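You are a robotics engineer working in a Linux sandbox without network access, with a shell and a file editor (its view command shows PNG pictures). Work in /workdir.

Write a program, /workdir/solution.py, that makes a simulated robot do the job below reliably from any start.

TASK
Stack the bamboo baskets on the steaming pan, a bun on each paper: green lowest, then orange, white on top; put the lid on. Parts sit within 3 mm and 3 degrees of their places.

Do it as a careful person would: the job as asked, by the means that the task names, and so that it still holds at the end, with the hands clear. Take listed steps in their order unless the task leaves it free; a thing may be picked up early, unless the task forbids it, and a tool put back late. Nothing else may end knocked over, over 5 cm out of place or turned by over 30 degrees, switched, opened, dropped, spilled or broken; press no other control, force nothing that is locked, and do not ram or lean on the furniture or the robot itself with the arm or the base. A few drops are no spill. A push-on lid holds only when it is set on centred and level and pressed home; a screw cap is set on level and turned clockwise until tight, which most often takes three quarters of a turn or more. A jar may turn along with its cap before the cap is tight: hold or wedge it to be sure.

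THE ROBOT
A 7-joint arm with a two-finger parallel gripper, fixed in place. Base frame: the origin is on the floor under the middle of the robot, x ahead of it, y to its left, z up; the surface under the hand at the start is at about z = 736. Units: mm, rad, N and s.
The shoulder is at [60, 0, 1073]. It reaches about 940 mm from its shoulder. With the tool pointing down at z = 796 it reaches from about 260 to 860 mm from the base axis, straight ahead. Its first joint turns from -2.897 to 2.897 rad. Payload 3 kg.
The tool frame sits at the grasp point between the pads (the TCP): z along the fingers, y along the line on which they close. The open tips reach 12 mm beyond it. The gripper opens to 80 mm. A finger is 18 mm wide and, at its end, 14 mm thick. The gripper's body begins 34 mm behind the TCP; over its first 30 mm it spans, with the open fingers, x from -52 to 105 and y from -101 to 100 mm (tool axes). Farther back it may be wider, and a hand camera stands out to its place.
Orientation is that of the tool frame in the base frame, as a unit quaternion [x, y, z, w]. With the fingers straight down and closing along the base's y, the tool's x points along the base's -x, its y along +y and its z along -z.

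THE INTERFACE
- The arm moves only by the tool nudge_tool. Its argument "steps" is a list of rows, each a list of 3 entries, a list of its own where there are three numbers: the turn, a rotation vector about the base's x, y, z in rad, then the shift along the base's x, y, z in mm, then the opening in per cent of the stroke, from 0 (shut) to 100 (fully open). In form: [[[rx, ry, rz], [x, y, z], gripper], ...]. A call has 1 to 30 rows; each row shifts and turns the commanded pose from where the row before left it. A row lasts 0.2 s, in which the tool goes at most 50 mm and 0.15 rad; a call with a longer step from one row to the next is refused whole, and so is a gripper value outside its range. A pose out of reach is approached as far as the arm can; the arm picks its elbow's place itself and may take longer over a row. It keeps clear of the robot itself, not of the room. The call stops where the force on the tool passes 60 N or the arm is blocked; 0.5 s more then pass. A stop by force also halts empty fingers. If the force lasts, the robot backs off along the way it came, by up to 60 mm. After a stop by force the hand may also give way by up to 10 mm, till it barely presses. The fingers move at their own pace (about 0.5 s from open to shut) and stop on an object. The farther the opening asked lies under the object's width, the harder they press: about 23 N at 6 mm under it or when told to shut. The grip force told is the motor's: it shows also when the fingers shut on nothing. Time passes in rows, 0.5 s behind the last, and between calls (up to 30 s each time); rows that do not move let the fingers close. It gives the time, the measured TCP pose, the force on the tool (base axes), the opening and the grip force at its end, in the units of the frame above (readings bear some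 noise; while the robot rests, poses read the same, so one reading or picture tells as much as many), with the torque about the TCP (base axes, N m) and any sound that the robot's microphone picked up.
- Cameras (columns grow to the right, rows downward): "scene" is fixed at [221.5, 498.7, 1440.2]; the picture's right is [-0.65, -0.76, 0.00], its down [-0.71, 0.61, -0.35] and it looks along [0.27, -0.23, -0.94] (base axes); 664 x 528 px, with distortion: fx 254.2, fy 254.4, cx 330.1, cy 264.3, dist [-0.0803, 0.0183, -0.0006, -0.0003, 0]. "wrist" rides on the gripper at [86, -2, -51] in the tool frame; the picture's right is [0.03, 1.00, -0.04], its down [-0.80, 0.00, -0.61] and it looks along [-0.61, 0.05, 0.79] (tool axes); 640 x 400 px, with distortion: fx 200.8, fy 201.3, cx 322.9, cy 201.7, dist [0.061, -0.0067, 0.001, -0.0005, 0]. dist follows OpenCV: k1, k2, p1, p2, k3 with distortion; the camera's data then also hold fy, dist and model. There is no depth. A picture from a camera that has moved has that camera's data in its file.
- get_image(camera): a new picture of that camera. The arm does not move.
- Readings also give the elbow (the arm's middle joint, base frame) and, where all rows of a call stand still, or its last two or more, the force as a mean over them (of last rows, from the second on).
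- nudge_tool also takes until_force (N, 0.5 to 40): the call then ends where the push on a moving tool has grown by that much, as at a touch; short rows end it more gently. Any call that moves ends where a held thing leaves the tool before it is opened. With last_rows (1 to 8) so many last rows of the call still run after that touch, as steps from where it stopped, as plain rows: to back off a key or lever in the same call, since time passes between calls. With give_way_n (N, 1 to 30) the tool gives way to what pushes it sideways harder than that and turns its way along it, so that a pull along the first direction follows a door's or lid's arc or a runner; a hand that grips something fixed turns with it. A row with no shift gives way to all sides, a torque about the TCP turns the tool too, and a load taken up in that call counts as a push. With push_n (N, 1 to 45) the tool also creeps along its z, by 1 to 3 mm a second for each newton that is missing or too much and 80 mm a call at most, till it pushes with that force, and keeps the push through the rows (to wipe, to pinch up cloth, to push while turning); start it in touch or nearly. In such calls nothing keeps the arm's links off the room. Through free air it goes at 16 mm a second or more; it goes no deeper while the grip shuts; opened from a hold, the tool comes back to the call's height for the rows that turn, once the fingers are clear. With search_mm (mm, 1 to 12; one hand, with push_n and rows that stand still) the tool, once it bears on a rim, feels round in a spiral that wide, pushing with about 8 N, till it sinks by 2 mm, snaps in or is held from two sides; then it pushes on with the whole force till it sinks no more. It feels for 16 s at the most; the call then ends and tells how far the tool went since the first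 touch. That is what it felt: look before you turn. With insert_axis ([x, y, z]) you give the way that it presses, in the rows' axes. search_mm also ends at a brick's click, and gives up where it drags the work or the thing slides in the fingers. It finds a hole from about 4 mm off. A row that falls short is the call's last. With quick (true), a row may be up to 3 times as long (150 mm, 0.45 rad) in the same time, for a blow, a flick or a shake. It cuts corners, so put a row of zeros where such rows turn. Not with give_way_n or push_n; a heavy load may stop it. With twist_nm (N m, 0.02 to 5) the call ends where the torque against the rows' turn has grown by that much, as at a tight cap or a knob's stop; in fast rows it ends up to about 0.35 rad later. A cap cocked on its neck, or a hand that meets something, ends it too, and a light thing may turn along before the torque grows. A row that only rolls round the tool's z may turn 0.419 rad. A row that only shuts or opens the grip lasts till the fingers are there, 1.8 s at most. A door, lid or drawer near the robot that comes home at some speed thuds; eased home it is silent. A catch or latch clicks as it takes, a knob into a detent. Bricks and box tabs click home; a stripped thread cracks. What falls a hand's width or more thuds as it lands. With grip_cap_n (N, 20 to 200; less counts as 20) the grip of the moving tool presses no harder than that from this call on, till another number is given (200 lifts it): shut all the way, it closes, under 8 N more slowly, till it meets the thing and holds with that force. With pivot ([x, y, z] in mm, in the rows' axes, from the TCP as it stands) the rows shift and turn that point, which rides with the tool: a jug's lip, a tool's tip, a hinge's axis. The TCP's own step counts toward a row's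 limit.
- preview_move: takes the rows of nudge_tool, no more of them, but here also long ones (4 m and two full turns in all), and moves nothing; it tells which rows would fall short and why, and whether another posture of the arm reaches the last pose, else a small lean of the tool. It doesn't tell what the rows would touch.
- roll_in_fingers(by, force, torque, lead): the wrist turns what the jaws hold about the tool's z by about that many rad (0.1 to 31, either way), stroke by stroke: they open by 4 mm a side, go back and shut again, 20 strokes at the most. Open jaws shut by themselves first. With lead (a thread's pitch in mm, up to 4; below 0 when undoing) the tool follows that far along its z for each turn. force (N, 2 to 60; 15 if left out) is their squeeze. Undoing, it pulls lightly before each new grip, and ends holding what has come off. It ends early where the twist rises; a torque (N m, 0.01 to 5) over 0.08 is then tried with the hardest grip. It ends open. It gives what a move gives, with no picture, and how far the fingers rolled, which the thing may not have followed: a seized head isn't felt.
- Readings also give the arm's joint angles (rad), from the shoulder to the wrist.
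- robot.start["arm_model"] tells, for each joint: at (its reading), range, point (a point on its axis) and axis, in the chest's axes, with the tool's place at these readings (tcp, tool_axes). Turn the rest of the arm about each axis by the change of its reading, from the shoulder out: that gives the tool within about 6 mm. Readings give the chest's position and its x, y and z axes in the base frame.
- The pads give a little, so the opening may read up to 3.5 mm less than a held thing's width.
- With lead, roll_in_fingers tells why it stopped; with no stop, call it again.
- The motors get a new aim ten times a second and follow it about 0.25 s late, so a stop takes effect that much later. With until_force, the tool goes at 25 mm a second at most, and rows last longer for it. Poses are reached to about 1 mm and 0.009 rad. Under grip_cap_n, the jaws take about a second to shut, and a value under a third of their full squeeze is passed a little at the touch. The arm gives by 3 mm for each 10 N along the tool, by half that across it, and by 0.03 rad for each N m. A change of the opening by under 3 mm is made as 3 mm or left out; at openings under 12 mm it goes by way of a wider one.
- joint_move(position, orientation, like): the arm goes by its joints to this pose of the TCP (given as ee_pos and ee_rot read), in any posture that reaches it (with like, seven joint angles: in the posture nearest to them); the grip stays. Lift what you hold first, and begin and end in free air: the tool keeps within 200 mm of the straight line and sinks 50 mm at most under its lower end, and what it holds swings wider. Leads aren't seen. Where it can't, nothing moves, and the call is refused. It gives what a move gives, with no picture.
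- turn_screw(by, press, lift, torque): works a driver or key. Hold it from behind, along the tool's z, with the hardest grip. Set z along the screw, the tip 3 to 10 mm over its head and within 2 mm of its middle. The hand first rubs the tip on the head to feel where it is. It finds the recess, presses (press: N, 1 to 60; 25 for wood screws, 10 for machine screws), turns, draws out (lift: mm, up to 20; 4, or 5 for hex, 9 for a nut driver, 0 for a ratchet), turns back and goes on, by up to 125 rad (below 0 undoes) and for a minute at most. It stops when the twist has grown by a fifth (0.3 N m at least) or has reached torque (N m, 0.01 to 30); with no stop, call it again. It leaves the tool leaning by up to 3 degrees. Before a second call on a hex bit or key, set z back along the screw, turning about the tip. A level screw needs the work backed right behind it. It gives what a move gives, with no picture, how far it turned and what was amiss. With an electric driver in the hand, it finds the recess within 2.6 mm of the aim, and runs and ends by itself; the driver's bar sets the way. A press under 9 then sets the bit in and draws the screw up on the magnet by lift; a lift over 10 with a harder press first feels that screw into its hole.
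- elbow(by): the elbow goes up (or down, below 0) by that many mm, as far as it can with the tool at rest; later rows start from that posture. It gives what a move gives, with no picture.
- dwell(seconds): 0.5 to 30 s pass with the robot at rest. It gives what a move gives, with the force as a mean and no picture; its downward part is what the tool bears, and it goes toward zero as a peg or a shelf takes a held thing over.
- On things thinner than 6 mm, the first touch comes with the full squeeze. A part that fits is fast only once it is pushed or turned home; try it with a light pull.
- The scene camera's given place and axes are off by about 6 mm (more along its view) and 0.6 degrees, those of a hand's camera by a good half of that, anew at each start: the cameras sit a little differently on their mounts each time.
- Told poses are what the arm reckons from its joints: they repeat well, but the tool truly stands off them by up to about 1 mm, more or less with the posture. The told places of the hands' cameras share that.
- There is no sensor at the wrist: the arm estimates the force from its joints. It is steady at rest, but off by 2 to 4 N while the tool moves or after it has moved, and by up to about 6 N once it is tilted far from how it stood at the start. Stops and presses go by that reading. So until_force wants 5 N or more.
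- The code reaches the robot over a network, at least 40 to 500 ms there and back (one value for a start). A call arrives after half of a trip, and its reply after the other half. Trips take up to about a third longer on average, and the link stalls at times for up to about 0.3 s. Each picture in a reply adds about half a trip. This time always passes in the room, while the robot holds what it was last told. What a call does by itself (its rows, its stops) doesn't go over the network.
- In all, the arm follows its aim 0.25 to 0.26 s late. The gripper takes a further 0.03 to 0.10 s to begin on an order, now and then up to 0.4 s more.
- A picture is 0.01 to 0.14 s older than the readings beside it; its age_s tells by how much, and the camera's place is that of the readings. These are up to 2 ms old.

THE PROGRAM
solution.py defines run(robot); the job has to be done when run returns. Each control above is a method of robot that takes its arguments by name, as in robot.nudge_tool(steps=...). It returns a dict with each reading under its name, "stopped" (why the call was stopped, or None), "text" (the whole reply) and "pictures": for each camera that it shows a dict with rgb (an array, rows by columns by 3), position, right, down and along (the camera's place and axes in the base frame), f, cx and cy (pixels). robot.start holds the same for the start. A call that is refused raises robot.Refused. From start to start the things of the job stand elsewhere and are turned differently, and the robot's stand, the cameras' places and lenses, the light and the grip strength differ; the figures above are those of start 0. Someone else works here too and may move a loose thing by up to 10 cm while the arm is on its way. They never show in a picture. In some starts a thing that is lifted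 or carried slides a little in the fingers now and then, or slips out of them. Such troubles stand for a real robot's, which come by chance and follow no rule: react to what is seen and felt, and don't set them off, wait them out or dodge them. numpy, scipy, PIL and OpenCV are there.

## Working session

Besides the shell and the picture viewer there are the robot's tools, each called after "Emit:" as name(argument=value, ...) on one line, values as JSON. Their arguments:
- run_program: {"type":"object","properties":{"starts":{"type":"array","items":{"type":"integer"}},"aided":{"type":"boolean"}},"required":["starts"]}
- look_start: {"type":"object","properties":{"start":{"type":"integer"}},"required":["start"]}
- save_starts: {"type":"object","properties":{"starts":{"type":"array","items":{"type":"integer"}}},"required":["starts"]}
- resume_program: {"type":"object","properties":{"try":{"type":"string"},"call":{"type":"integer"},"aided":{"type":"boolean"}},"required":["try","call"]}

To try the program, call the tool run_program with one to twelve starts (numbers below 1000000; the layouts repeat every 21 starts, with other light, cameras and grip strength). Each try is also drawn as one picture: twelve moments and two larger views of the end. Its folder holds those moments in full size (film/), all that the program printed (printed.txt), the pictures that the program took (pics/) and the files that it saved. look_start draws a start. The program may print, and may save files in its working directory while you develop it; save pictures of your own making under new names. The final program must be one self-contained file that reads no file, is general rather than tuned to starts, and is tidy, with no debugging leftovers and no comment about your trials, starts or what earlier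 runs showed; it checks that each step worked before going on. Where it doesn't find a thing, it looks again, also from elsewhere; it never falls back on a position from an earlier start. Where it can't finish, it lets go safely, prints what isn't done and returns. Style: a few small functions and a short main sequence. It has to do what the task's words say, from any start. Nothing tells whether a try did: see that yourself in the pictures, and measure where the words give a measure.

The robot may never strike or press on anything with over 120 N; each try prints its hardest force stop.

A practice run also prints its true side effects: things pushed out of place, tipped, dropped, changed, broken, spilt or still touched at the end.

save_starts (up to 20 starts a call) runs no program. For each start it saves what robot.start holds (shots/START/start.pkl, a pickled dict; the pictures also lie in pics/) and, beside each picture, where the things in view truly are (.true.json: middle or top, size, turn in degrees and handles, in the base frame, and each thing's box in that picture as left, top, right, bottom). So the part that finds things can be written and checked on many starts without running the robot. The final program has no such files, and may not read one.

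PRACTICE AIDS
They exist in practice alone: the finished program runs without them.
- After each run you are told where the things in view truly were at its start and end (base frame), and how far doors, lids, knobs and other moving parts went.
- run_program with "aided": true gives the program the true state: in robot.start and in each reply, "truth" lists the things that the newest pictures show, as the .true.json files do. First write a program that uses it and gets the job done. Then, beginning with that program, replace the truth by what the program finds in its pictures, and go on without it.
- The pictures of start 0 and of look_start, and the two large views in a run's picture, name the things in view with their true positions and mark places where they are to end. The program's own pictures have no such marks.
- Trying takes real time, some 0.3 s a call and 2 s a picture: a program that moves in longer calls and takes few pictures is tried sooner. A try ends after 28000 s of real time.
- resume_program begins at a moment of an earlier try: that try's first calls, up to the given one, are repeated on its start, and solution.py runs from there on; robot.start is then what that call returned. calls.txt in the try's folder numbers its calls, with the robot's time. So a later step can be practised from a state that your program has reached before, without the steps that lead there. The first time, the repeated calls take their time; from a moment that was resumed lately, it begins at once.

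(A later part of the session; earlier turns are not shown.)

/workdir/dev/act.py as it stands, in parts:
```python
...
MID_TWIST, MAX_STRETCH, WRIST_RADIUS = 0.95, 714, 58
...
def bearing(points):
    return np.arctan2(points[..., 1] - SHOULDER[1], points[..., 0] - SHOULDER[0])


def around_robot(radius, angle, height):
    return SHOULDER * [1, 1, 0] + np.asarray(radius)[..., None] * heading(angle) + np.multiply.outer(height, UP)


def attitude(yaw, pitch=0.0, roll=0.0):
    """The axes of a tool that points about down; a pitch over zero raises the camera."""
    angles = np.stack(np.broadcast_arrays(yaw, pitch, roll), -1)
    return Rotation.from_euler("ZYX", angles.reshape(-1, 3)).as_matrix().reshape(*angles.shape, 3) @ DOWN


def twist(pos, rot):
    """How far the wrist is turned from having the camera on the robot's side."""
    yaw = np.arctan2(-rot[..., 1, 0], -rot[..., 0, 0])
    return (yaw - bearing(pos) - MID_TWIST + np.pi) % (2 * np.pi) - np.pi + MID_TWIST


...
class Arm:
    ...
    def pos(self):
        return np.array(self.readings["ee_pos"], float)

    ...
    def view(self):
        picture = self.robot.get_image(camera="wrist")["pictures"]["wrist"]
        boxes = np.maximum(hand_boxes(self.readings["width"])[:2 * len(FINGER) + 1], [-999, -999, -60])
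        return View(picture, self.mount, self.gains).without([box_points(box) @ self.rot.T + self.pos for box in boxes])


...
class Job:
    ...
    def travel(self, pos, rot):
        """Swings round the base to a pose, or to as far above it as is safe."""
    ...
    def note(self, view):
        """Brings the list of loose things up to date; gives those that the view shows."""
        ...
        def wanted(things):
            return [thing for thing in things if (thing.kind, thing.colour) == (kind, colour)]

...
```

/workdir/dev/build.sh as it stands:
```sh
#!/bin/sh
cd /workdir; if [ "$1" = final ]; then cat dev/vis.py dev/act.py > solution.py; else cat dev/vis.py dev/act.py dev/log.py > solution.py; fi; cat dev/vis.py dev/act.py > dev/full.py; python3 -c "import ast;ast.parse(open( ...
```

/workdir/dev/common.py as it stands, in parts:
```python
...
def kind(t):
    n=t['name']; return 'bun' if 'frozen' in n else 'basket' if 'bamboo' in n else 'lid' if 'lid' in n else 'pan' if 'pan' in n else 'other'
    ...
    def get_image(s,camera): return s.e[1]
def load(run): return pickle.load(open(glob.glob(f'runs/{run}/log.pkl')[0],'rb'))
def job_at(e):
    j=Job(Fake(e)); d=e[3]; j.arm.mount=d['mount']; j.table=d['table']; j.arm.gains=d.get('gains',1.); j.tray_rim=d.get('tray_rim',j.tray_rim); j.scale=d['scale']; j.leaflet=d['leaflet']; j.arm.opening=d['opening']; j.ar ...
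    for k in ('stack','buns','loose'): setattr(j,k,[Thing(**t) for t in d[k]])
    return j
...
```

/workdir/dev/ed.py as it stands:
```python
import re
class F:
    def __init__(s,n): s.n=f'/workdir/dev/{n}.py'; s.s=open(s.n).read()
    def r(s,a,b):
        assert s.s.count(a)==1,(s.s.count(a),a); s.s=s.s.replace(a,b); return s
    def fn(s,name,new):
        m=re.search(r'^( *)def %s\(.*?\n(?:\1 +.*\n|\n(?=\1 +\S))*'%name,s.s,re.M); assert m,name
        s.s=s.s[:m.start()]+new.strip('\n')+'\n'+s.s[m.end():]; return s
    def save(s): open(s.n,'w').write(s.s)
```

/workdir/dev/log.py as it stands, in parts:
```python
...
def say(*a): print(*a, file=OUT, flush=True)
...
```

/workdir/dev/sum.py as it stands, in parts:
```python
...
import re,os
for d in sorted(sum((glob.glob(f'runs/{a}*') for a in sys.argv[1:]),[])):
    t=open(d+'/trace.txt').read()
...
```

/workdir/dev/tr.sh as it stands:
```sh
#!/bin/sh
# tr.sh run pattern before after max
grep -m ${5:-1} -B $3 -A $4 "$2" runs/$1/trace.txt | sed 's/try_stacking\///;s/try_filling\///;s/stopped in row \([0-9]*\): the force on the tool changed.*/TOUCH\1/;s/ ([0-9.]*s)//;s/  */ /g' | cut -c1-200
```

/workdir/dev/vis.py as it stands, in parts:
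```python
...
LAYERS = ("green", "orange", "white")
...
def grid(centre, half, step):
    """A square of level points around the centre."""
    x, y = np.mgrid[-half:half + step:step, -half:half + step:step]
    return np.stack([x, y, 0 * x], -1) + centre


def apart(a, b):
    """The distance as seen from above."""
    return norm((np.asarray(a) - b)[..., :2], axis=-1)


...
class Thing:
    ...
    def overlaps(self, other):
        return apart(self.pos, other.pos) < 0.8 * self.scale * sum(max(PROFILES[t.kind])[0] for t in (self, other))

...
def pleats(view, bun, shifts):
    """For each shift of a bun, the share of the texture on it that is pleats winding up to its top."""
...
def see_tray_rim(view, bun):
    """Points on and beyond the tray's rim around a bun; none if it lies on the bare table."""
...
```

Emit:
run_program(starts=[9,14,15,16], aided=true)

```text
start 9: the program ran to its end; ended at 805 s after 368 calls; force stops 0; side effects: none; picture: runs/012_start9/film.png
truly, at the start (base frame, mm): steaming pan middle [646.0, -64.0, 774.0], turned -171.0 degrees; small bamboo basket middle [569.0, 127.0, 767.0], turned -76.0 degrees; frozen green bun middle [654.0, -360.0, 761.0], turned 2.0 degrees; frozen green bun middle [612.0, -256.0, 761.0], turned 114.0 degrees; frozen green bun middle [734.0, -239.0, 761.0], turned -97.0 degrees; small bamboo basket middle [846.0, 246.0, 767.0], turned 13.0 degrees; frozen orange bun middle [591.0, -301.0, 761.0], turned -98.0 degrees; frozen orange bun middle [718.0, -359.0, 761.0], turned 94.0 degrees; frozen orange bun middle [583.0, -378.0, 761.0], turned 148.0 degrees; small bamboo basket middle [618.0, 388.0, 767.0], turned -31.0 degrees; frozen white bun middle [660.0, -295.0,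 761.0], turned -63.0 degrees; frozen white bun middle [729.0, -296.0, 761.0], turned 2.0 degrees; frozen white bun middle [670.0, -240.0, 761.0], turned -32.0 degrees; woven basket lid middle [905.0, -32.0, 770.0], turned -89.0 degrees
truly, at the end (base frame, mm): steaming pan middle [647.0, -65.0, 774.0], turned -171.0 degrees; small bamboo basket middle [647.0, -65.0, 914.0], turned -111.0 degrees; small bamboo basket middle [647.0, -64.0, 826.0], turned 9.0 degrees; small bamboo basket middle [648.0, -65.0, 870.0], turned -111.0 degrees; woven basket lid middle [647.0, -66.0, 961.0], turned -160.0 degrees
Trying again: the hand met something beside the bun.
Trying again: the hand met something above the bun.
Trying again: the hand met something above the bun.
Trying again: the hand met something beside the bun.
Trying again: the hand met something above the bun.
Trying again: the hand met something above the bun.
Trying again: the hand met something above the bun.
Trying again: the hand met something above the bun.
Trying again: the hand met something above the bun.
The steamer is stacked, filled and covered.

start 14: the program ran to its end; ended at 670 s after 274 calls; force stops 0; side effects: none; picture: runs/012_start14/film.png
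truly, at the start (base frame, mm): steaming pan middle [492.0, 454.0, 768.0], turned -49.0 degrees; small bamboo basket middle [145.0, 752.0, 761.0], turned -20.0 degrees; frozen green bun middle [727.0, 213.0, 756.0], turned -49.0 degrees; frozen green bun middle [715.0, 309.0, 756.0], turned -142.0 degrees; frozen green bun middle [588.0, 309.0, 756.0], turned 85.0 degrees; small bamboo basket middle [384.0, 826.0, 761.0], turned -128.0 degrees; frozen orange bun middle [678.0, 180.0, 756.0], turned -11.0 degrees; frozen orange bun middle [741.0, 266.0, 756.0], turned 128.0 degrees; frozen orange bun middle [627.0, 356.0, 756.0], turned 72.0 degrees; small bamboo basket middle [567.0, 639.0, 761.0], turned -179.0 degrees; frozen white bun middle [626.0, 207.0, 756.0], turned -126.0 degrees; frozen white bun middle [667.0, 239.0, 756.0], turned 41.0 degrees; frozen white bun middle [544.0, 252.0, 756.0], turned -169.0 degrees; woven basket lid middle [221.0, 489.0, 764.0], turned -40.0 degrees; soup bun tray middle [661.0, 268.0, 743.0], turned -38.0 degrees
truly, at the end (base frame, mm): steaming pan middle [492.0, 454.0, 768.0], turned -49.0 degrees; small bamboo basket middle [492.0, 455.0, 817.0], turned -50.0 degrees; small bamboo basket middle [492.0, 455.0, 859.0], turned -169.0 degrees; small bamboo basket middle [492.0, 454.0, 901.0], turned 75.0 degrees; woven basket lid middle [492.0, 453.0, 945.0], turned -64.0 degrees
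The steamer is stacked, filled and covered.

start 15: the program ran to its end; ended at 718 s after 303 calls; force stops 0; side effects: none; picture: runs/012_start15/film.png
truly, at the start (base frame, mm): steaming pan middle [517.0, 381.0, 774.0], turned -28.0 degrees; small bamboo basket middle [356.0, 546.0, 768.0], turned -37.0 degrees; frozen green bun middle [730.0, 205.0, 762.0], turned -112.0 degrees; frozen green bun middle [772.0, 276.0, 762.0], turned 109.0 degrees; frozen green bun middle [691.0, 165.0, 762.0], turned 139.0 degrees; small bamboo basket middle [458.0, 754.0, 768.0], turned -92.0 degrees; frozen orange bun middle [713.0, 277.0, 762.0], turned 146.0 degrees; frozen orange bun middle [639.0, 223.0, 762.0], turned 96.0 degrees; frozen orange bun middle [830.0, 199.0, 762.0], turned -37.0 degrees; small bamboo basket middle [113.0, 570.0, 768.0], turned -46.0 degrees; frozen white bun middle [787.0, 148.0, 762.0], turned 85.0 degrees; frozen white bun middle [745.0, 93.0, 762.0], turned 13.0 degrees; frozen white bun middle [818.0, 250.0, 762.0], turned 82.0 degrees; woven basket lid middle [658.0, 564.0, 770.0], turned -27.0 degrees
truly, at the end (base frame, mm): steaming pan middle [517.0, 381.0, 774.0], turned -28.0 degrees; small bamboo basket middle [517.0, 381.0, 865.0], turned -26.0 degrees; small bamboo basket middle [517.0, 381.0, 823.0], turned -147.0 degrees; small bamboo basket middle [517.0, 381.0, 908.0], turned -146.0 degrees; frozen white bun middle [787.0, 148.0, 762.0], turned 85.0 degrees; frozen white bun middle [745.0, 93.0, 762.0], turned 13.0 degrees; frozen white bun middle [818.0, 250.0, 762.0], turned 82.0 degrees; woven basket lid middle [658.0, 564.0, 770.0], turned -27.0 degrees; blue piston ring middle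 [-36.0, 830.0, 748.0]; piston middle [-98.0, 881.0, 793.0], turned -40.0 degrees; red piston grip middle [57.0, 818.0, 759.0], turned -40.0 degrees; brass portion sleeve middle [35.0, 901.0, 753.0], turned -40.0 degrees; black guide cap middle [-28.0, 966.0, 752.0], turned -40.0 degrees; portioner stand middle [-188.0, 1008.0, 789.0], turned -40.0 degrees; portioner leaflet middle [9.0, 1246.0, 882.0], turned -40.0 degrees
Trying again: the bun is not where it was.
Trying again: the bun is not where it was.
Trying again: the bun is not where it was.
Trying again: the bun is not where it was.
Trying again: the bun is not where it was.
Trying again: the bun is not where it was.
Trying again: the bun is not where it was.
Trying again: the bun is not where it was.
Trying again: the bun is not where it was.
Trying again: the bun is not where it was.
Trying again: the bun is not where it was.
Trying again: the bun is not where it was.
Trying again: the bun is not where it was.
Trying again: the bun is not where it was.
Trying again: the bun is not where it was.
Trying again: the bun is not where it was.
Stopped, as too many tries failed. Not done: the white buns, the lid.

start 16: the program ran to its end; ended at 564 s after 276 calls; force stops 0; side effects: none; picture: runs/012_start16/film.png
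truly, at the start (base frame, mm): steaming pan middle [503.0, 331.0, 779.0], turned -71.0 degrees; small bamboo basket middle [404.0, 525.0, 772.0], turned -61.0 degrees; frozen green bun middle [809.0, 151.0, 766.0], turned 141.0 degrees; frozen green bun middle [752.0, 216.0, 766.0], turned -98.0 degrees; frozen green bun middle [720.0, 122.0, 766.0], turned 136.0 degrees; small bamboo basket middle [514.0, 735.0, 772.0], turned 155.0 degrees; frozen orange bun middle [621.0, 159.0, 766.0], turned -27.0 degrees; frozen orange bun middle [667.0, 110.0, 766.0], turned 71.0 degrees; frozen orange bun middle [752.0, 47.0, 766.0], turned -70.0 degrees; small bamboo basket middle [609.0, 569.0, 772.0], turned 92.0 degrees; frozen white bun middle [692.0, 189.0, 766.0], turned -40.0 degrees; frozen white bun middle [812.0, 88.0, 766.0], turned -147.0 degrees; frozen white bun middle [675.0, 19.0, 766.0], turned 20.0 degrees; woven basket lid middle [224.0, 700.0, 774.0], turned -64.0 degrees
truly, at the end (base frame, mm): steaming pan middle [503.0, 331.0, 779.0], turned -71.0 degrees; small bamboo basket middle [503.0, 332.0, 830.0], turned -71.0 degrees; small bamboo basket middle [503.0, 332.0, 918.0], turned 170.0 degrees; small bamboo basket middle [503.0, 331.0, 874.0], turned 49.0 degrees; woven basket lid middle [503.0, 332.0, 965.0], turned -104.0 degrees
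The steamer is stacked, filled and covered.
```

```bash
cd /workdir && python3 dev/sum.py 012; grep -h "^on_top.*PAN" runs/012*/trace.txt | sed 's/.*s) \([bl]\).*tilt \(\S*\) err \(.*\) ttilt \(.\) off.*PAN.*sup \(\S*\) .*err \(.*\) ttilt.*/\1 t\2 \3 T\4 pan \5 \6/;s/  */ /g' | paste - - ; dev/tr.sh 012_start9 SETBACK 9 0 2;  dev/tr.sh 012_start15 SETBACK 8 0 1
```

```text
012_start14 bgggbooobwwwl | b0.9(g0.3 s.95) b1.2(g0.1 s.93) b0.4(g0.4 s.92) l0.7(g-0.5 s.95)
      g0.6 g1.0 g1.0 dyaw-1 | o0.6 o0.5 o1.8 dyaw-0 | w1.8 w0.3 w1.3 dyaw0
012_start15 bgggbooobwwwwwwwwwwwwwwww | b0.9(g1.2 s.93) b0.4(g0.6 s.96) b0.9(g0.6 s.94)
      g1.3 g0.2 g1.0 dyaw-0 | o1.0 o0.7 o0.8 dyaw0
012_start16 bgggbooobwwwl | b0.9(g0.3 s.94) b0.6(g-0.2 s.92) b0.5(g-0.0 s.90) l0.8(g-1.0 s.96)
      g1.8 g0.6 g0.4 dyaw-1 | o1.4 o0.4 o0.4 dyaw-0 | w1.4 w1.8 w1.6 dyaw-0
012_start9 bgggbooooooooobwwwwwwwwl | b1.6(g0.6 s.99) b0.1(g0.9 s.95) b1.2(g1.2 s.94) l0.7(g1.0 s.98)
      g1.0 g1.2 g1.3 dyaw-0 | o1.0 o1.1 o0.7 dyaw0 | w1.4 w0.7 w2.0 dyaw0
b t0.2 [-0.5 0.5 1.4] T0 pan 0.84 [0.3 1.2 1.5]	b t0.1 [-1.3 0.8 1.2] T0 pan 0.90 [-0.2 1.3 1.5]
b t0.3 [-0.7 1. 1.3] T0 pan 0.98 [-0.5 0.9 1.5]	l t0.5 [-0.6 1.2 0.7] T0 pan 0.98 [-0.5 0.7 1.5]
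b t0.4 [-0. -0.7 0.7] T0 pan 0.93 [-0.4 -1.2 0.1]	b t0.2 [-0.5 -1. 0.6] T0 pan 1.00 [-0.3 -1.4 0.1]
b t0.2 [-0.4 -0.6 -0.2] T0 pan 0.98 [-0.5 -1.5 0.1]	b t0.3 [ 0.2 -0.3 -0.2] T0 pan 1.00 [ 0.6 -0.2 -0.6]
b t0.1 [ 0.9 0. -0.1] T0 pan 0.99 [ 0.4 -0.2 -0.6]	b t0.2 [-0.1 -0.7 0.3] T0 pan 1.00 [ 0.3 -0.1 -0.6]
l t0.3 [-0.2 -0.4 -1. ] T0 pan 1.00 [ 0.5 -0.1 -0.6]	b t0.3 [ 0.7 -0.8 0.4] T0 pan 0.95 [ 0.9 -1.4 0.5]
b t0.5 [ 0.4 -0.5 0.8] T0 pan 0.98 [ 0.7 -0.7 0.5]	b t0.4 [0.8 1.1 1.7] T0 pan 0.95 [ 0.9 -0.2 0.5]
l t0.6 [0.4 0.8 1.4] T0 pan 0.94 [ 1.2 -0.5 0.5]	
 orangebun [619.4 -87.4 857.4] sup 1.14 tilt 0.0 err [ 1.4 0.6 -0.2] ttilt 0 off 0.9
 orangebun [682.7 -76.2 857.4] sup 1.13 tilt 0.0 err [ 1.7 0.8 -0.2] ttilt 0 off 0.6
 #164 t356 find/look/travel n13 [ 756.6 -277.1 885.9] miss [-3.1 40.5 8.6] 0.041 F [1.6 1.3 2.2] w 40.7 0.2 
 #165 PIC 52 find/look
note seen owww known BLowww
plan_grip orangebun [ 718.9 -358.1 746.2] sup 1.09 tilt 0.0 err [0.9 0.9 0.6] ttilt 0 value 8.9 twist 1.55 pitch/roll [-0.2, 0.0] stretch 670
 #166 t361 pick/travel n10 [ 738.9 -317.3 847.8] miss [21.2 42.9 18.3] 0.298 F [ 1.3 -1.1 1.5] w 44.6 0.1 
 #167 PIC 53 pick
 #168 t362 pick/lower n28 [ 737.8 -318.6 847.7] miss [20.3 41.9 78.5] 0.286 F [1.2 0.5 2. ] w 44.6 0.1 
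SETBACK the hand met something beside the bun
--
 orangebun [619.3 -87.2 857.4] sup 1.16 tilt 0.0 err [ 1.3 0.8 -0.2] ttilt 0 off 1.0
 orangebun [682.6 -75.8 857.4] sup 1.11 tilt 0.0 err [ 1.6 1.2 -0.2] ttilt 0 off 0.5
 #171 t370 find/look/travel n13 [ 756.2 -279.6 884. ] miss [-2.5 37.4 6.7] 0.046 F [ 1.7 -0.5 1. ] w 44.6 0.0 
 #172 PIC 55 find/look
note seen owww known BLowww
plan_grip orangebun [ 718.8 -358.7 746.2] sup 1.18 tilt 0.0 err [0.8 0.3 0.6] ttilt 0 value 8.7 twist 1.02 pitch/roll [-0.2, 0.0] stretch 650
 #173 t374 pick/travel n9 [ 753.1 -287. 876.9] miss [36.4 72.9 47.4] 0.568 F [1.5 0. 1.5] w 44.6 0.1 
 #174 t377 pick/lower n30 [ 735.9 -321.8 875.7] miss [19.2 38.1 56.5] 0.293 F [1.5 1.1 2.8] w 44.6 0.1 
 #175 t378 pick/lower n1 [ 736. -321.7 875.8] miss [0.1 0.1 0.1] 0.000 F [1.4 1. 2.8] w 44.6 0.1 
SETBACK the hand met something above the bun
see_top basket [516.8 380.3 883.4] sup 0.92 tilt 0.0 err [-0.2 -0.7 -0.6] ttilt 0 diff [ 0.2 -0.1]
inspect_basket none
 #209 t437 find/look/travel n24 [-75.3 754.7 872.9] miss [ 0.1 -0.9 -0.5] 0.007 F [-2.5 -0.5 -0.2] w 20.0 0.1 
 #210 PIC 68 find/look
note seen w known Lwww
plan_grip whitebun [-34.8 828.4 743.4] sup 0.81 tilt 0.0 err [-516.8 448.4 -68. ] ttilt 0 value 8.1 twist 3.03 pitch/roll [0.3, 0.0] stretch 699
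 #211 t444 pick/travel n19 [-35. 825.5 828.9] miss [-0.2 0.5 0.4] 0.005 F [-2. -1.8 1.7] w 42.0 0.2 
 #212 PIC 69 pick
SETBACK the bun is not where it was
```

```bash
cd /workdir && python3 - <<'E'
import sys,re; sys.path.insert(0,'dev')
from common import *
L=load('012_start9'); print([k for k in L[0][2]])
k=[k for k in L[0][2] if 'joint' in k][0]
for i in (0,8,15,19,21,22,23,24,30,38,42,43,44,45,48,51,52,53,55,60,66,70,80,90,len(L)-1): print(i,L[i][0][-22:],np.array(L[i][2][k]),np.array(L[i][2]['elbow']).round(),'tw %.1f'%twist(np.array(L[i][2]['ee_pos']),Rotation.from_quat(L[i][2]['ee_rot']).as_matrix()))
print(L[53][2]['text'][:600])
s=pickle.load(open('shots/9/start.pkl','rb')); m=s['arm_model']; print(m if not isinstance(m,dict) else [j['range'] for j in m['joints']])
E
```

```text
['stopped', 'text', 't', 'ee_pos', 'ee_rot', 'wrist_force', 'mean force', 'wrist_torque', 'width', 'gripper_force', 'joint angles', 'elbow', "joints allow a turn about the tool's z of", 'chest position', 'chest axes', 'truth']
0 survey/calibrate/look [-0.55  0.14  0.54  1.97 -0.09  1.05  1.32] [ 181.  -24. 1376.] tw -1.3
8 survey/calibrate/look [-0.66  0.7   0.85  1.8  -0.89  1.22 -0.61] [ 292. -103. 1279.] tw 1.2
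15 survey/sweep/look [-0.14  0.77  0.88  1.35 -0.75  1.41 -0.91] [ 325.   26. 1263.] tw 1.3
19 try_stacking/nest [-0.85  0.77  0.98  1.58 -0.68  1.16 -1.23] [ 277. -146. 1269.] tw 1.6
21 /check_from_sides/look [-1.13  0.89  1.16  1.61 -0.56  1.33 -1.98] [ 243. -207. 1247.] tw 2.3
22 /check_from_sides/look [-0.83  0.05  0.81  2.4  -0.46  0.52  1.07] [ 154.  -13. 1386.] tw -0.7
23 ng/inspect_basket/look [-0.66  0.65  0.84  1.82 -0.83  1.21 -0.64] [ 283.  -95. 1292.] tw 1.2
24 try_filling/find/look [-0.57  0.99  0.64  1.15 -0.85  1.4  -0.83] [ 339. -120. 1192.] tw 1.2
30 try_filling/set_bun [-0.7   0.47  0.58  2.07 -0.57  0.54  0.62] [ 246.  -97. 1323.] tw -0.2
38 try_stacking/pick [-0.2   0.91  0.97  1.87 -0.96  0.92 -0.33] [ 346.   10. 1230.] tw 0.9
42 /check_from_sides/look [-1.44 -0.35  1.44  2.38  0.27  0.59  0.53] [ 128.  110. 1373.] tw -0.7
43 ng/inspect_basket/look [-2.32 -0.56  2.29  1.85  0.1   1.04 -1.23] [ 252.  114. 1312.] tw 1.2
44 try_filling/find/look [-2.83 -1.    2.13  1.59  0.54  1.11 -1.45] [ 357.   22. 1206.] tw 1.2
45 try_filling/pick [-2.79 -1.05  2.06  1.83  1.04  0.88 -1.18] [ 360.   34. 1197.] tw 0.6
48 try_filling/find/look [-2.55 -1.04  1.98  1.74  0.68  1.12 -1.54] [ 342.   98. 1204.] tw 1.2
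51 ng/inspect_basket/look [-2.04 -0.93  1.87  1.81  0.59  1.18 -1.54] [ 252.  204. 1242.] tw 1.2
52 try_filling/find/look [-2.86 -1.49  1.69  0.98  1.08  1.54 -1.51] [ 386.   10. 1090.] tw 1.2
53 try_filling/pick [-2.86 -1.63  1.54  1.17  1.56  1.55 -1.83] [ 386.   10. 1056.] tw 1.4
55 try_filling/find/look [-2.85 -1.52  1.64  0.99  1.14  1.55 -1.53] [ 386.   11. 1084.] tw 1.2
60 try_filling/pick [-2.85 -1.64  1.54  1.19  1.6   1.54 -2.14] [ 386.   10. 1054.] tw 1.7
66 try_filling/set_bun [-2.07 -1.05  1.68  1.94  1.22  1.46 -2.54] [ 266.  205. 1222.] tw 1.8
70 ng/inspect_basket/look [-1.98 -1.33  1.59  1.77  1.    1.43 -1.75] [ 257.  250. 1145.] tw 1.2
80 ng/inspect_basket/look [-1.99 -1.42  1.45  1.72  1.06  1.59 -1.8 ] [ 262.  250. 1130.] tw 1.2
90 ng/inspect_basket/look [-1.98 -1.37  1.48  1.73  1.02  1.55 -1.79] [ 259.  250. 1143.] tw 1.2
108 /check_from_sides/look [-1.61 -1.16  1.25  2.18  1.05  1.28 -0.01] [ 149.  276. 1224.] tw -0.7
t: 361.0
ee_pos: [738.9, -317.3, 847.8]
ee_rot: [-0.456, 0.889, -0.019, -0.036]
wrist_force: [1.3, -1.1, 1.5]
wrist_torque: [0.19, 0.18, 0.1]
width: 44.6
gripper_force: 0.1
joint angles: [-2.857, -1.63, 1.543, 1.171, 1.557, 1.552, -1.831]
elbow: [386.0, 10.2, 1055.9]
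out of reach, approached as far as the arm can: row 5 (row 5: joint 1 at its end (1 is at the shoulder); short by 11.0 mm and 0.052 rad)
joints allow a turn about the tool's z of: [3.84, -1.745]
chest position: [-0.0, -0.1, 1072.9]
chest axes: [[1.0, 0.0, 0.0], [0.0, 1.0, 0.0], [0.0, 0.0, 1.0]]Traceback (most recent call last):
  File "<stdin>", line 7, in <module>
KeyError: 'joints'
```

```bash
cd /workdir && cat > dev/t19.py <<'E'
from common import *
from multiprocessing import Pool
def go(d):
    L=pickle.load(open(d+'/log.pkl','rb')); R=[]
    for i,e in enumerate(L[:-1]):
        if e[0].endswith('find/look') or e[0].endswith('sweep/look'):
            j=job_at(e); v=j.arm.view(); T=[x for x in e[1]['truth'] if kind(x)=='bun']; old=[t.pos for t in j.loose]
            for b in job_at(L[i+1]).loose:
                if b.kind!='bun' or any((b.pos==p).all() for p in old): continue
                x=min(T,key=lambda x:apart(b.pos,x['centre'])) if T else None
                real=bool(x) and apart(b.pos,x['centre'])<8
                R.append((real,real and x['name'].split()[1]==b.colour,norm(b.pos-v.pos)<230,b.support,pleats(v,b,grid(np.zeros(3),2,1).reshape(-1,3)).max(),LAYERS.index(b.colour)))
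    q=np.array([e[2]['joint angles'][0]-bearing(np.array(e[2]['ee_pos'])) for e in L])
    return R,'%s:%.1f/%.1f'%(d[14:],q.min(),q.max())
with Pool(2) as P: O=P.map(go,sorted(sum((glob.glob(f'runs/{a}*') for a in sys.argv[1:]),[])))
print(*[o[1] for o in O]); R=np.array(sum((o[0] for o in O),[]),float); print('wrong colour',((R[:,0]==1)&(R[:,1]==0)).sum())
for real in (1,0):
  for near in (1,0):
    for c in range(3):
      m=(R[:,0]==real)&(R[:,2]==near)&(R[:,5]==c)
      if m.any(): print(real,near,LAYERS[c],m.sum(),np.percentile(R[m,3],[0,2,10,50,100]),np.percentile(R[m,4],[0,2,10,50,100]))
E
python3 dev/t19.py 009 010 012
```

```text
10:-3.0/0.2 17:-0.8/0.1 20:-1.1/0.1 3:-1.7/0.2 30:-1.0/0.2 4:-1.7/0.1 11:-1.9/-0.0 12:-1.7/-0.1 14:-1.0/-0.0 15:-1.3/0.1 16:-2.0/-0.0 18:-1.3/0.4 19:-2.1/0.7 5:-1.6/-0.2 8:-1.7/0.6 9:-1.4/0.0 14:-1.3/-0.0 15:-2.9/-0.1 16:-2.8/-0.1 9:-2.6/-0.2
wrong colour 1
1 1 green 89 [0.97 1.   1.05 1.11 1.21] [0.35 0.36 0.47 0.58 0.74]
1 1 orange 155 [0.81 0.99 1.04 1.12 1.25] [0.02 0.36 0.45 0.58 0.77]
1 1 white 180 [0.8  0.86 0.96 1.04 1.23] [0.03 0.35 0.44 0.59 0.83]
1 0 green 87 [0.74 0.76 0.82 0.96 1.17] [0.01 0.02 0.06 0.32 0.65]
1 0 orange 174 [0.67 0.77 0.82 1.01 1.22] [0.02 0.03 0.1  0.43 0.76]
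1 0 white 249 [0.63 0.7  0.82 0.97 1.18] [0.02 0.03 0.29 0.48 0.71]
0 1 white 16 [0.75 0.75 0.75 0.81 0.81] [0.   0.   0.   0.   0.02]
0 0 orange 2 [0.62 0.63 0.64 0.71 0.8 ] [0.01 0.01 0.01 0.01 0.02]
0 0 white 1 [0.8 0.8 0.8 0.8 0.8] [0. 0. 0. 0. 0.]
```

```bash
cd /workdir && python3 - <<'E'
import sys,re; sys.path.insert(0,'dev')
from ed import F
v=F('vis')
v.r("and to believe in a new one\n","and to believe in a new one\nPLEATED = 0.85  # the support that a round thing gets only if it has a bun's pleats\n").save()
a=F('act')
a.r('gives how far above it the tool ends."""','gives how far off it the tool ends."""').r("        return self.pos[2] - pos[2]\n","        return norm(self.pos - pos)\n")
a.r('''    def grip(self, opening''','''    def unwind(self):
        """Changes to the plain posture, with the elbow up and the shoulder facing the tool."""
        self.readings = self.robot.elbow(by=300)
        with suppress(self.robot.Refused):
            self.readings = self.robot.joint_move(position=self.readings["ee_pos"], orientation=self.readings["ee_rot"],
                                                  like=[bearing(self.pos), 0, 0, 1.9, 0, 1.2, -MID_TWIST])

    def grip(self, opening''')
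a.r('''    def travel(self, pos, rot):
''','''    def travel(self, pos, rot):
        """Goes to a pose; first unwinds the arm, high over the table, if its shoulder has turned away."""
        angle = bearing(self.arm.pos)
        if abs(self.arm.readings["joint angles"][0] - angle) > 1.8:
            self.swing(around_robot(550, angle, self.table + 420), attitude(angle + MID_TWIST))
            self.arm.unwind()
        self.swing(pos, rot)

    def swing(self, pos, rot):
''')
a.r('''                seen = self.note(view)
                self.loose = [thing for thing in self.loose if thing is not guess]
                for thing in wanted(seen):
                    if apart(thing.pos, guess.pos) < 40:
                        self.tray_rim = see_tray_rim(view, thing) if kind == "bun" else np.empty((0, 3))
                        return thing
''','''                for thing in wanted(self.note(view)):
                    if thing.overlaps(guess) and (kind != "bun" or thing.support > PLEATED):
                        self.tray_rim = see_tray_rim(view, thing) if kind == "bun" else np.empty((0, 3))
                        return thing
                self.loose = [thing for thing in self.loose if not (wanted([thing]) and thing.overlaps(guess))]
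''')
a.save()
F('vis').r("from collections import namedtuple\n","from collections import namedtuple\nfrom contextlib import suppress\n").save()
F('log').r("    def get_image(s, camera):","""    def joint_move(s, **k):
        CALLS[0] += 1; q = s.last['joint angles']
        try: s.last = s.r.joint_move(**k)
        except s.Refused as e: say('UNWIND refused', e); raise
        say('UNWIND', np.array(q), np.array(s.last['joint angles']), np.array(s.last['ee_pos']) - k['position'], 't', s.last['t']); return s.last
    def get_image(s, camera):""").save()
E
dev/build.sh
```

```text
1031 solution.py
```

Emit:
run_program(starts=[9,15,42,43,44,45,46,48,49,52], aided=true)

```text
start 9: the program ran to its end; ended at 636 s after 293 calls; force stops 0; side effects: none; picture: runs/013_start9/film.png
truly, at the start (base frame, mm): steaming pan middle [646.0, -64.0, 774.0], turned -171.0 degrees; small bamboo basket middle [569.0, 127.0, 767.0], turned -76.0 degrees; frozen green bun middle [654.0, -360.0, 761.0], turned 2.0 degrees; frozen green bun middle [612.0, -256.0, 761.0], turned 114.0 degrees; frozen green bun middle [734.0, -239.0, 761.0], turned -97.0 degrees; small bamboo basket middle [846.0, 246.0, 767.0], turned 13.0 degrees; frozen orange bun middle [591.0, -301.0, 761.0], turned -98.0 degrees; frozen orange bun middle [718.0, -359.0, 761.0], turned 94.0 degrees; frozen orange bun middle [583.0, -378.0, 761.0], turned 148.0 degrees; small bamboo basket middle [618.0, 388.0, 767.0], turned -31.0 degrees; frozen white bun middle [660.0, -295.0, 761.0], turned -63.0 degrees; frozen white bun middle [729.0, -296.0, 761.0], turned 2.0 degrees; frozen white bun middle [670.0, -240.0, 761.0], turned -32.0 degrees; woven basket lid middle [905.0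, -32.0, 770.0], turned -89.0 degrees
truly, at the end (base frame, mm): steaming pan middle [649.0, -64.0, 774.0], turned -171.0 degrees; small bamboo basket middle [649.0, -65.0, 914.0], turned -110.0 degrees; small bamboo basket middle [649.0, -64.0, 826.0], turned 9.0 degrees; small bamboo basket middle [649.0, -65.0, 870.0], turned -110.0 degrees; woven basket lid middle [649.0, -66.0, 961.0], turned -159.0 degrees
The steamer is stacked, filled and covered.

start 15: the program ran to its end; ended at 735 s after 326 calls; force stops 0; side effects: none; picture: runs/013_start15/film.png
truly, at the start (base frame, mm): steaming pan middle [517.0, 381.0, 774.0], turned -28.0 degrees; small bamboo basket middle [356.0, 546.0, 768.0], turned -37.0 degrees; frozen green bun middle [730.0, 205.0, 762.0], turned -112.0 degrees; frozen green bun middle [772.0, 276.0, 762.0], turned 109.0 degrees; frozen green bun middle [691.0, 165.0, 762.0], turned 139.0 degrees; small bamboo basket middle [458.0, 754.0, 768.0], turned -92.0 degrees; frozen orange bun middle [713.0, 277.0, 762.0], turned 146.0 degrees; frozen orange bun middle [639.0, 223.0, 762.0], turned 96.0 degrees; frozen orange bun middle [830.0, 199.0, 762.0], turned -37.0 degrees; small bamboo basket middle [113.0, 570.0, 768.0], turned -46.0 degrees; frozen white bun middle [787.0, 148.0, 762.0], turned 85.0 degrees; frozen white bun middle [745.0, 93.0, 762.0], turned 13.0 degrees; frozen white bun middle [818.0, 250.0, 762.0], turned 82.0 degrees; woven basket lid middle [658.0, 564.0, 770.0], turned -27.0 degrees
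truly, at the end (base frame, mm): steaming pan middle [517.0, 381.0, 774.0], turned -28.0 degrees; small bamboo basket middle [516.0, 381.0, 865.0], turned -26.0 degrees; small bamboo basket middle [517.0, 381.0, 823.0], turned -147.0 degrees; small bamboo basket middle [517.0, 382.0, 908.0], turned -147.0 degrees; frozen white bun middle [532.0, 412.0, 910.0], turned -115.0 degrees; frozen white bun middle [535.0, 352.0, 910.0], turned 43.0 degrees; frozen white bun middle [818.0, 250.0, 762.0], turned 82.0 degrees; woven basket lid middle [658.0, 564.0, 770.0], turned -27.0 degrees
Stopped, as no white bun was found. Not done: the white buns, the lid.

start 42: the program ran to its end; ended at 708 s after 286 calls; force stops 0; side effects: none; picture: runs/013_start42/film.png
truly, at the start (base frame, mm): steaming pan middle [523.0, 388.0, 767.0], turned 53.0 degrees; small bamboo basket middle [409.0, 536.0, 760.0], turned -28.0 degrees; frozen green bun middle [782.0, 202.0, 755.0], turned -146.0 degrees; frozen green bun middle [724.0, 158.0, 755.0], turned 35.0 degrees; frozen green bun middle [714.0, 291.0, 755.0], turned -96.0 degrees; small bamboo basket middle [484.0, 771.0, 760.0], turned -6.0 degrees; frozen orange bun middle [627.0, 253.0, 755.0], turned 129.0 degrees; frozen orange bun middle [608.0, 182.0, 755.0], turned 16.0 degrees; frozen orange bun middle [789.0, 288.0, 755.0], turned -51.0 degrees; small bamboo basket middle [637.0, 587.0, 760.0], turned 10.0 degrees; frozen white bun middle [697.0, 230.0, 755.0], turned 20.0 degrees; frozen white bun middle [665.0, 190.0, 755.0], turned 66.0 degrees; frozen white bun middle [664.0, 301.0, 755.0], turned -109.0 degrees; woven basket lid middle [203.0, 636.0, 763.0], turned -23.0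 degrees
truly, at the end (base frame, mm): steaming pan middle [523.0, 388.0, 767.0], turned 53.0 degrees; small bamboo basket middle [523.0, 389.0, 903.0], turned -68.0 degrees; small bamboo basket middle [523.0, 389.0, 817.0], turned -67.0 degrees; small bamboo basket middle [524.0, 389.0, 860.0], turned -68.0 degrees; woven basket lid middle [523.0, 388.0, 948.0], turned -60.0 degrees
Trying again: the basket is not where it was.
The steamer is stacked, filled and covered.

start 43: the program ran to its end; ended at 657 s after 298 calls; force stops 0; side effects: none; picture: runs/013_start43/film.png
truly, at the start (base frame, mm): steaming pan middle [570.0, -69.0, 764.0], turned -79.0 degrees; small bamboo basket middle [556.0, 126.0, 757.0], turned -89.0 degrees; frozen green bun middle [577.0, -335.0, 751.0], turned 136.0 degrees; frozen green bun middle [636.0, -334.0, 751.0], turned 66.0 degrees; frozen green bun middle [723.0, -392.0, 751.0], turned -176.0 degrees; small bamboo basket middle [767.0, 39.0, 757.0], turned 108.0 degrees; frozen orange bun middle [575.0, -396.0, 751.0], turned 153.0 degrees; frozen orange bun middle [652.0, -269.0, 751.0], turned 116.0 degrees; frozen orange bun middle [728.0, -303.0, 751.0], turned -178.0 degrees; small bamboo basket middle [489.0, 324.0, 757.0], turned 96.0 degrees; frozen white bun middle [578.0, -279.0, 751.0], turned -74.0 degrees; frozen white bun middle [663.0, -408.0, 751.0], turned -130.0 degrees; frozen white bun middle [703.0, -237.0, 751.0], turned 36.0 degrees; woven basket lid middle [814.0, 243.0, 759.0], turned -94.0 degrees; soup bun tray middle [658.0, -319.0, 737.0], turned -86.0 degrees
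truly, at the end (base frame, mm): steaming pan middle [570.0, -69.0, 764.0], turned -79.0 degrees; small bamboo basket middle [572.0, -69.0, 860.0], turned -79.0 degrees; small bamboo basket middle [572.0, -69.0, 816.0], turned 161.0 degrees; small bamboo basket middle [571.0, -69.0, 905.0], turned 41.0 degrees; woven basket lid middle [570.0, -70.0, 953.0], turned -94.0 degrees
The steamer is stacked, filled and covered.

start 44: the program ran to its end; ended at 657 s after 283 calls; force stops 0; side effects: none; picture: runs/013_start44/film.png
truly, at the start (base frame, mm): steaming pan middle [448.0, 49.0, 772.0], turned -66.0 degrees; small bamboo basket middle [766.0, 192.0, 765.0], turned 109.0 degrees; frozen green bun middle [555.0, -238.0, 760.0], turned 95.0 degrees; frozen green bun middle [547.0, -149.0, 760.0], turned -125.0 degrees; frozen green bun middle [679.0, -191.0, 760.0], turned 18.0 degrees; small bamboo basket middle [701.0, 448.0, 765.0], turned -164.0 degrees; frozen orange bun middle [661.0, -138.0, 760.0], turned -53.0 degrees; frozen orange bun middle [603.0, -167.0, 760.0], turned 173.0 degrees; frozen orange bun middle [734.0, -287.0, 760.0], turned -148.0 degrees; small bamboo basket middle [391.0, 488.0, 765.0], turned -131.0 degrees; frozen white bun middle [611.0, -216.0, 760.0], turned 20.0 degrees; frozen white bun middle [650.0, -306.0, 760.0], turned -94.0 degrees; frozen white bun middle [590.0, -315.0, 760.0], turned 69.0 degrees; woven basket lid middle [414.0, 240.0, 768.0], turned 157.0 degrees; soup bun tray middle [634.0, -221.0, 748.0], turned -76.0 degrees
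truly, at the end (base frame, mm): steaming pan middle [448.0, 49.0, 772.0], turned -66.0 degrees; small bamboo basket middle [448.0, 48.0, 860.0], turned 54.0 degrees; small bamboo basket middle [448.0, 48.0, 819.0], turned 54.0 degrees; small bamboo basket middle [448.0, 48.0, 901.0], turned 175.0 degrees; woven basket lid middle [447.0, 48.0, 944.0], turned 163.0 degrees
Trying again: the fingers missed the bun.
The steamer is stacked, filled and covered.

start 45: the program ran to its end; ended at 634 s after 297 calls; force stops 0; side effects: none; picture: runs/013_start45/film.png
truly, at the start (base frame, mm): steaming pan middle [598.0, 293.0, 781.0], turned -68.0 degrees; small bamboo basket middle [369.0, 440.0, 774.0], turned 46.0 degrees; frozen green bun middle [800.0, 129.0, 768.0], turned -64.0 degrees; frozen green bun middle [737.0, 192.0, 768.0], turned -114.0 degrees; frozen green bun middle [743.0, 88.0, 768.0], turned 174.0 degrees; small bamboo basket middle [274.0, 693.0, 774.0], turned -43.0 degrees; frozen orange bun middle [778.0, 45.0, 768.0], turned -152.0 degrees; frozen orange bun middle [876.0, 115.0, 768.0], turned -121.0 degrees; frozen orange bun middle [704.0, 145.0, 768.0], turned -60.0 degrees; small bamboo basket middle [731.0, 481.0, 774.0], turned -67.0 degrees; frozen white bun middle [844.0, 161.0, 768.0], turned 20.0 degrees; frozen white bun middle [845.0, 71.0, 768.0], turned -46.0 degrees; frozen white bun middle [812.0, 203.0, 768.0], turned 90.0 degrees; woven basket lid middle [582.0, 581.0, 777.0], turned -39.0 degrees
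truly, at the end (base frame, mm): steaming pan middle [649.0, 292.0, 781.0], turned -68.0 degrees; small bamboo basket middle [649.0, 293.0, 884.0], turned 51.0 degrees; small bamboo basket middle [649.0, 292.0, 836.0], turned -68.0 degrees; small bamboo basket middle [649.0, 293.0, 932.0], turned -69.0 degrees; woven basket lid middle [649.0, 292.0, 982.0], turned -58.0 degrees
The steamer is stacked, filled and covered.

start 46: the program ran to its end; ended at 582 s after 278 calls; force stops 0; side effects: none; picture: runs/013_start46/film.png
truly, at the start (base frame, mm): steaming pan middle [495.0, 469.0, 774.0], turned 165.0 degrees; small bamboo basket middle [304.0, 580.0, 768.0], turned -34.0 degrees; frozen green bun middle [792.0, 319.0, 762.0], turned -168.0 degrees; frozen green bun middle [746.0, 262.0, 762.0], turned -132.0 degrees; frozen green bun middle [743.0, 358.0, 762.0], turned 80.0 degrees; small bamboo basket middle [579.0, 713.0, 768.0], turned -11.0 degrees; frozen orange bun middle [698.0, 399.0, 762.0], turned -115.0 degrees; frozen orange bun middle [663.0, 365.0, 762.0], turned 162.0 degrees; frozen orange bun middle [654.0, 302.0, 762.0], turned 40.0 degrees; small bamboo basket middle [118.0, 786.0, 768.0], turned -125.0 degrees; frozen white bun middle [745.0, 429.0, 762.0], turned -168.0 degrees; frozen white bun middle [793.0, 390.0, 762.0], turned -67.0 degrees; frozen white bun middle [811.0, 263.0, 762.0], turned 73.0 degrees; woven basket lid middle [386.0, 763.0, 770.0], turned -56.0 degrees
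truly, at the end (base frame, mm): steaming pan middle [495.0, 469.0, 774.0], turned 165.0 degrees; small bamboo basket middle [497.0, 470.0, 869.0], turned -74.0 degrees; small bamboo basket middle [496.0, 470.0, 912.0], turned -74.0 degrees; small bamboo basket middle [497.0, 470.0, 825.0], turned 166.0 degrees; woven basket lid middle [496.0, 469.0, 958.0], turned -35.0 degrees
The steamer is stacked, filled and covered.

start 48: the program ran to its end; ended at 627 s after 283 calls; force stops 0; side effects: none; picture: runs/013_start48/film.png
truly, at the start (base frame, mm): steaming pan middle [376.0, 548.0, 768.0], turned -37.0 degrees; small bamboo basket middle [223.0, 663.0, 760.0], turned -21.0 degrees; frozen green bun middle [527.0, 495.0, 754.0], turned 12.0 degrees; frozen green bun middle [510.0, 365.0, 754.0], turned -25.0 degrees; frozen green bun middle [638.0, 323.0, 754.0], turned -1.0 degrees; small bamboo basket middle [257.0, 844.0, 760.0], turned -126.0 degrees; frozen orange bun middle [674.0, 458.0, 754.0], turned -31.0 degrees; frozen orange bun middle [520.0, 424.0, 754.0], turned -36.0 degrees; frozen orange bun middle [622.0, 472.0, 754.0], turned 88.0 degrees; small bamboo basket middle [419.0, 785.0, 760.0], turned 121.0 degrees; frozen white bun middle [574.0, 372.0, 754.0], turned 22.0 degrees; frozen white bun middle [588.0, 424.0, 754.0], turned -99.0 degrees; frozen white bun middle [642.0, 395.0, 754.0], turned -120.0 degrees; woven basket lid middle [26.0, 725.0, 763.0], turned -47.0 degrees
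truly, at the end (base frame, mm): steaming pan middle [376.0, 548.0, 768.0], turned -37.0 degrees; small bamboo basket middle [376.0, 550.0, 821.0], turned -36.0 degrees; small bamboo basket middle [376.0, 549.0, 913.0], turned -158.0 degrees; small bamboo basket middle [376.0, 550.0, 867.0], turned 83.0 degrees; woven basket lid middle [375.0, 548.0, 962.0], turned -86.0 degrees
Trying again: the bun slipped out of the fingers.
The steamer is stacked, filled and covered.

start 49: the program ran to its end; ended at 679 s after 297 calls; force stops 0; side effects: none; picture: runs/013_start49/film.png
truly, at the start (base frame, mm): steaming pan middle [570.0, -125.0, 776.0], turned -96.0 degrees; small bamboo basket middle [580.0, 95.0, 769.0], turned -71.0 degrees; frozen green bun middle [540.0, -373.0, 762.0], turned 81.0 degrees; frozen green bun middle [629.0, -466.0, 762.0], turned 72.0 degrees; frozen green bun middle [685.0, -459.0, 762.0], turned 11.0 degrees; small bamboo basket middle [812.0, 257.0, 769.0], turned -5.0 degrees; frozen orange bun middle [696.0, -304.0, 762.0], turned -145.0 degrees; frozen orange bun middle [604.0, -336.0, 762.0], turned 150.0 degrees; frozen orange bun middle [545.0, -318.0, 762.0], turned 173.0 degrees; small bamboo basket middle [833.0, -38.0, 769.0], turned 7.0 degrees; frozen white bun middle [630.0, -391.0, 762.0], turned 138.0 degrees; frozen white bun middle [544.0, -478.0, 762.0], turned 101.0 degrees; frozen white bun middle [691.0, -359.0, 762.0], turned -166.0 degrees; woven basket lid middle [466.0, 347.0, 772.0], turned -109.0 degrees
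truly, at the end (base frame, mm): steaming pan middle [570.0, -125.0, 776.0], turned -96.0 degrees; small bamboo basket middle [570.0, -125.0, 926.0], turned -97.0 degrees; small bamboo basket middle [570.0, -126.0, 831.0], turned -94.0 degrees; small bamboo basket middle [570.0, -125.0, 879.0], turned 25.0 degrees; woven basket lid middle [569.0, -127.0, 976.0], turned -157.0 degrees
The steamer is stacked, filled and covered.

start 52: the program ran to its end; ended at 677 s after 306 calls; force stops 0; side effects: none; picture: runs/013_start52/film.png
truly, at the start (base frame, mm): steaming pan middle [468.0, 326.0, 776.0], turned -56.0 degrees; small bamboo basket middle [328.0, 507.0, 769.0], turned -34.0 degrees; frozen green bun middle [825.0, 93.0, 763.0], turned -176.0 degrees; frozen green bun middle [713.0, 277.0, 763.0], turned -110.0 degrees; frozen green bun middle [863.0, 215.0, 763.0], turned -23.0 degrees; small bamboo basket middle [643.0, 553.0, 769.0], turned 109.0 degrees; frozen orange bun middle [768.0, 176.0, 763.0], turned -96.0 degrees; frozen orange bun middle [819.0, 168.0, 763.0], turned -99.0 degrees; frozen orange bun middle [672.0, 135.0, 763.0], turned -128.0 degrees; small bamboo basket middle [310.0, 704.0, 769.0], turned 49.0 degrees; frozen white bun middle [729.0, 132.0, 763.0], turned -56.0 degrees; frozen white bun middle [789.0, 273.0, 763.0], turned 82.0 degrees; frozen white bun middle [695.0, 228.0, 763.0], turned 171.0 degrees; woven basket lid middle [517.0, 756.0, 772.0], turned -74.0 degrees; soup bun tray middle [767.0, 192.0, 749.0], turned -19.0 degrees
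truly, at the end (base frame, mm): steaming pan middle [468.0, 326.0, 776.0], turned -56.0 degrees; small bamboo basket middle [468.0, 325.0, 915.0], turned -56.0 degrees; small bamboo basket middle [468.0, 326.0, 827.0], turned 64.0 degrees; small bamboo basket middle [468.0, 326.0, 871.0], turned 64.0 degrees; woven basket lid middle [469.0, 325.0, 961.0], turned 149.0 degrees
Trying again: the fingers missed the bun.
The steamer is stacked, filled and covered.
```

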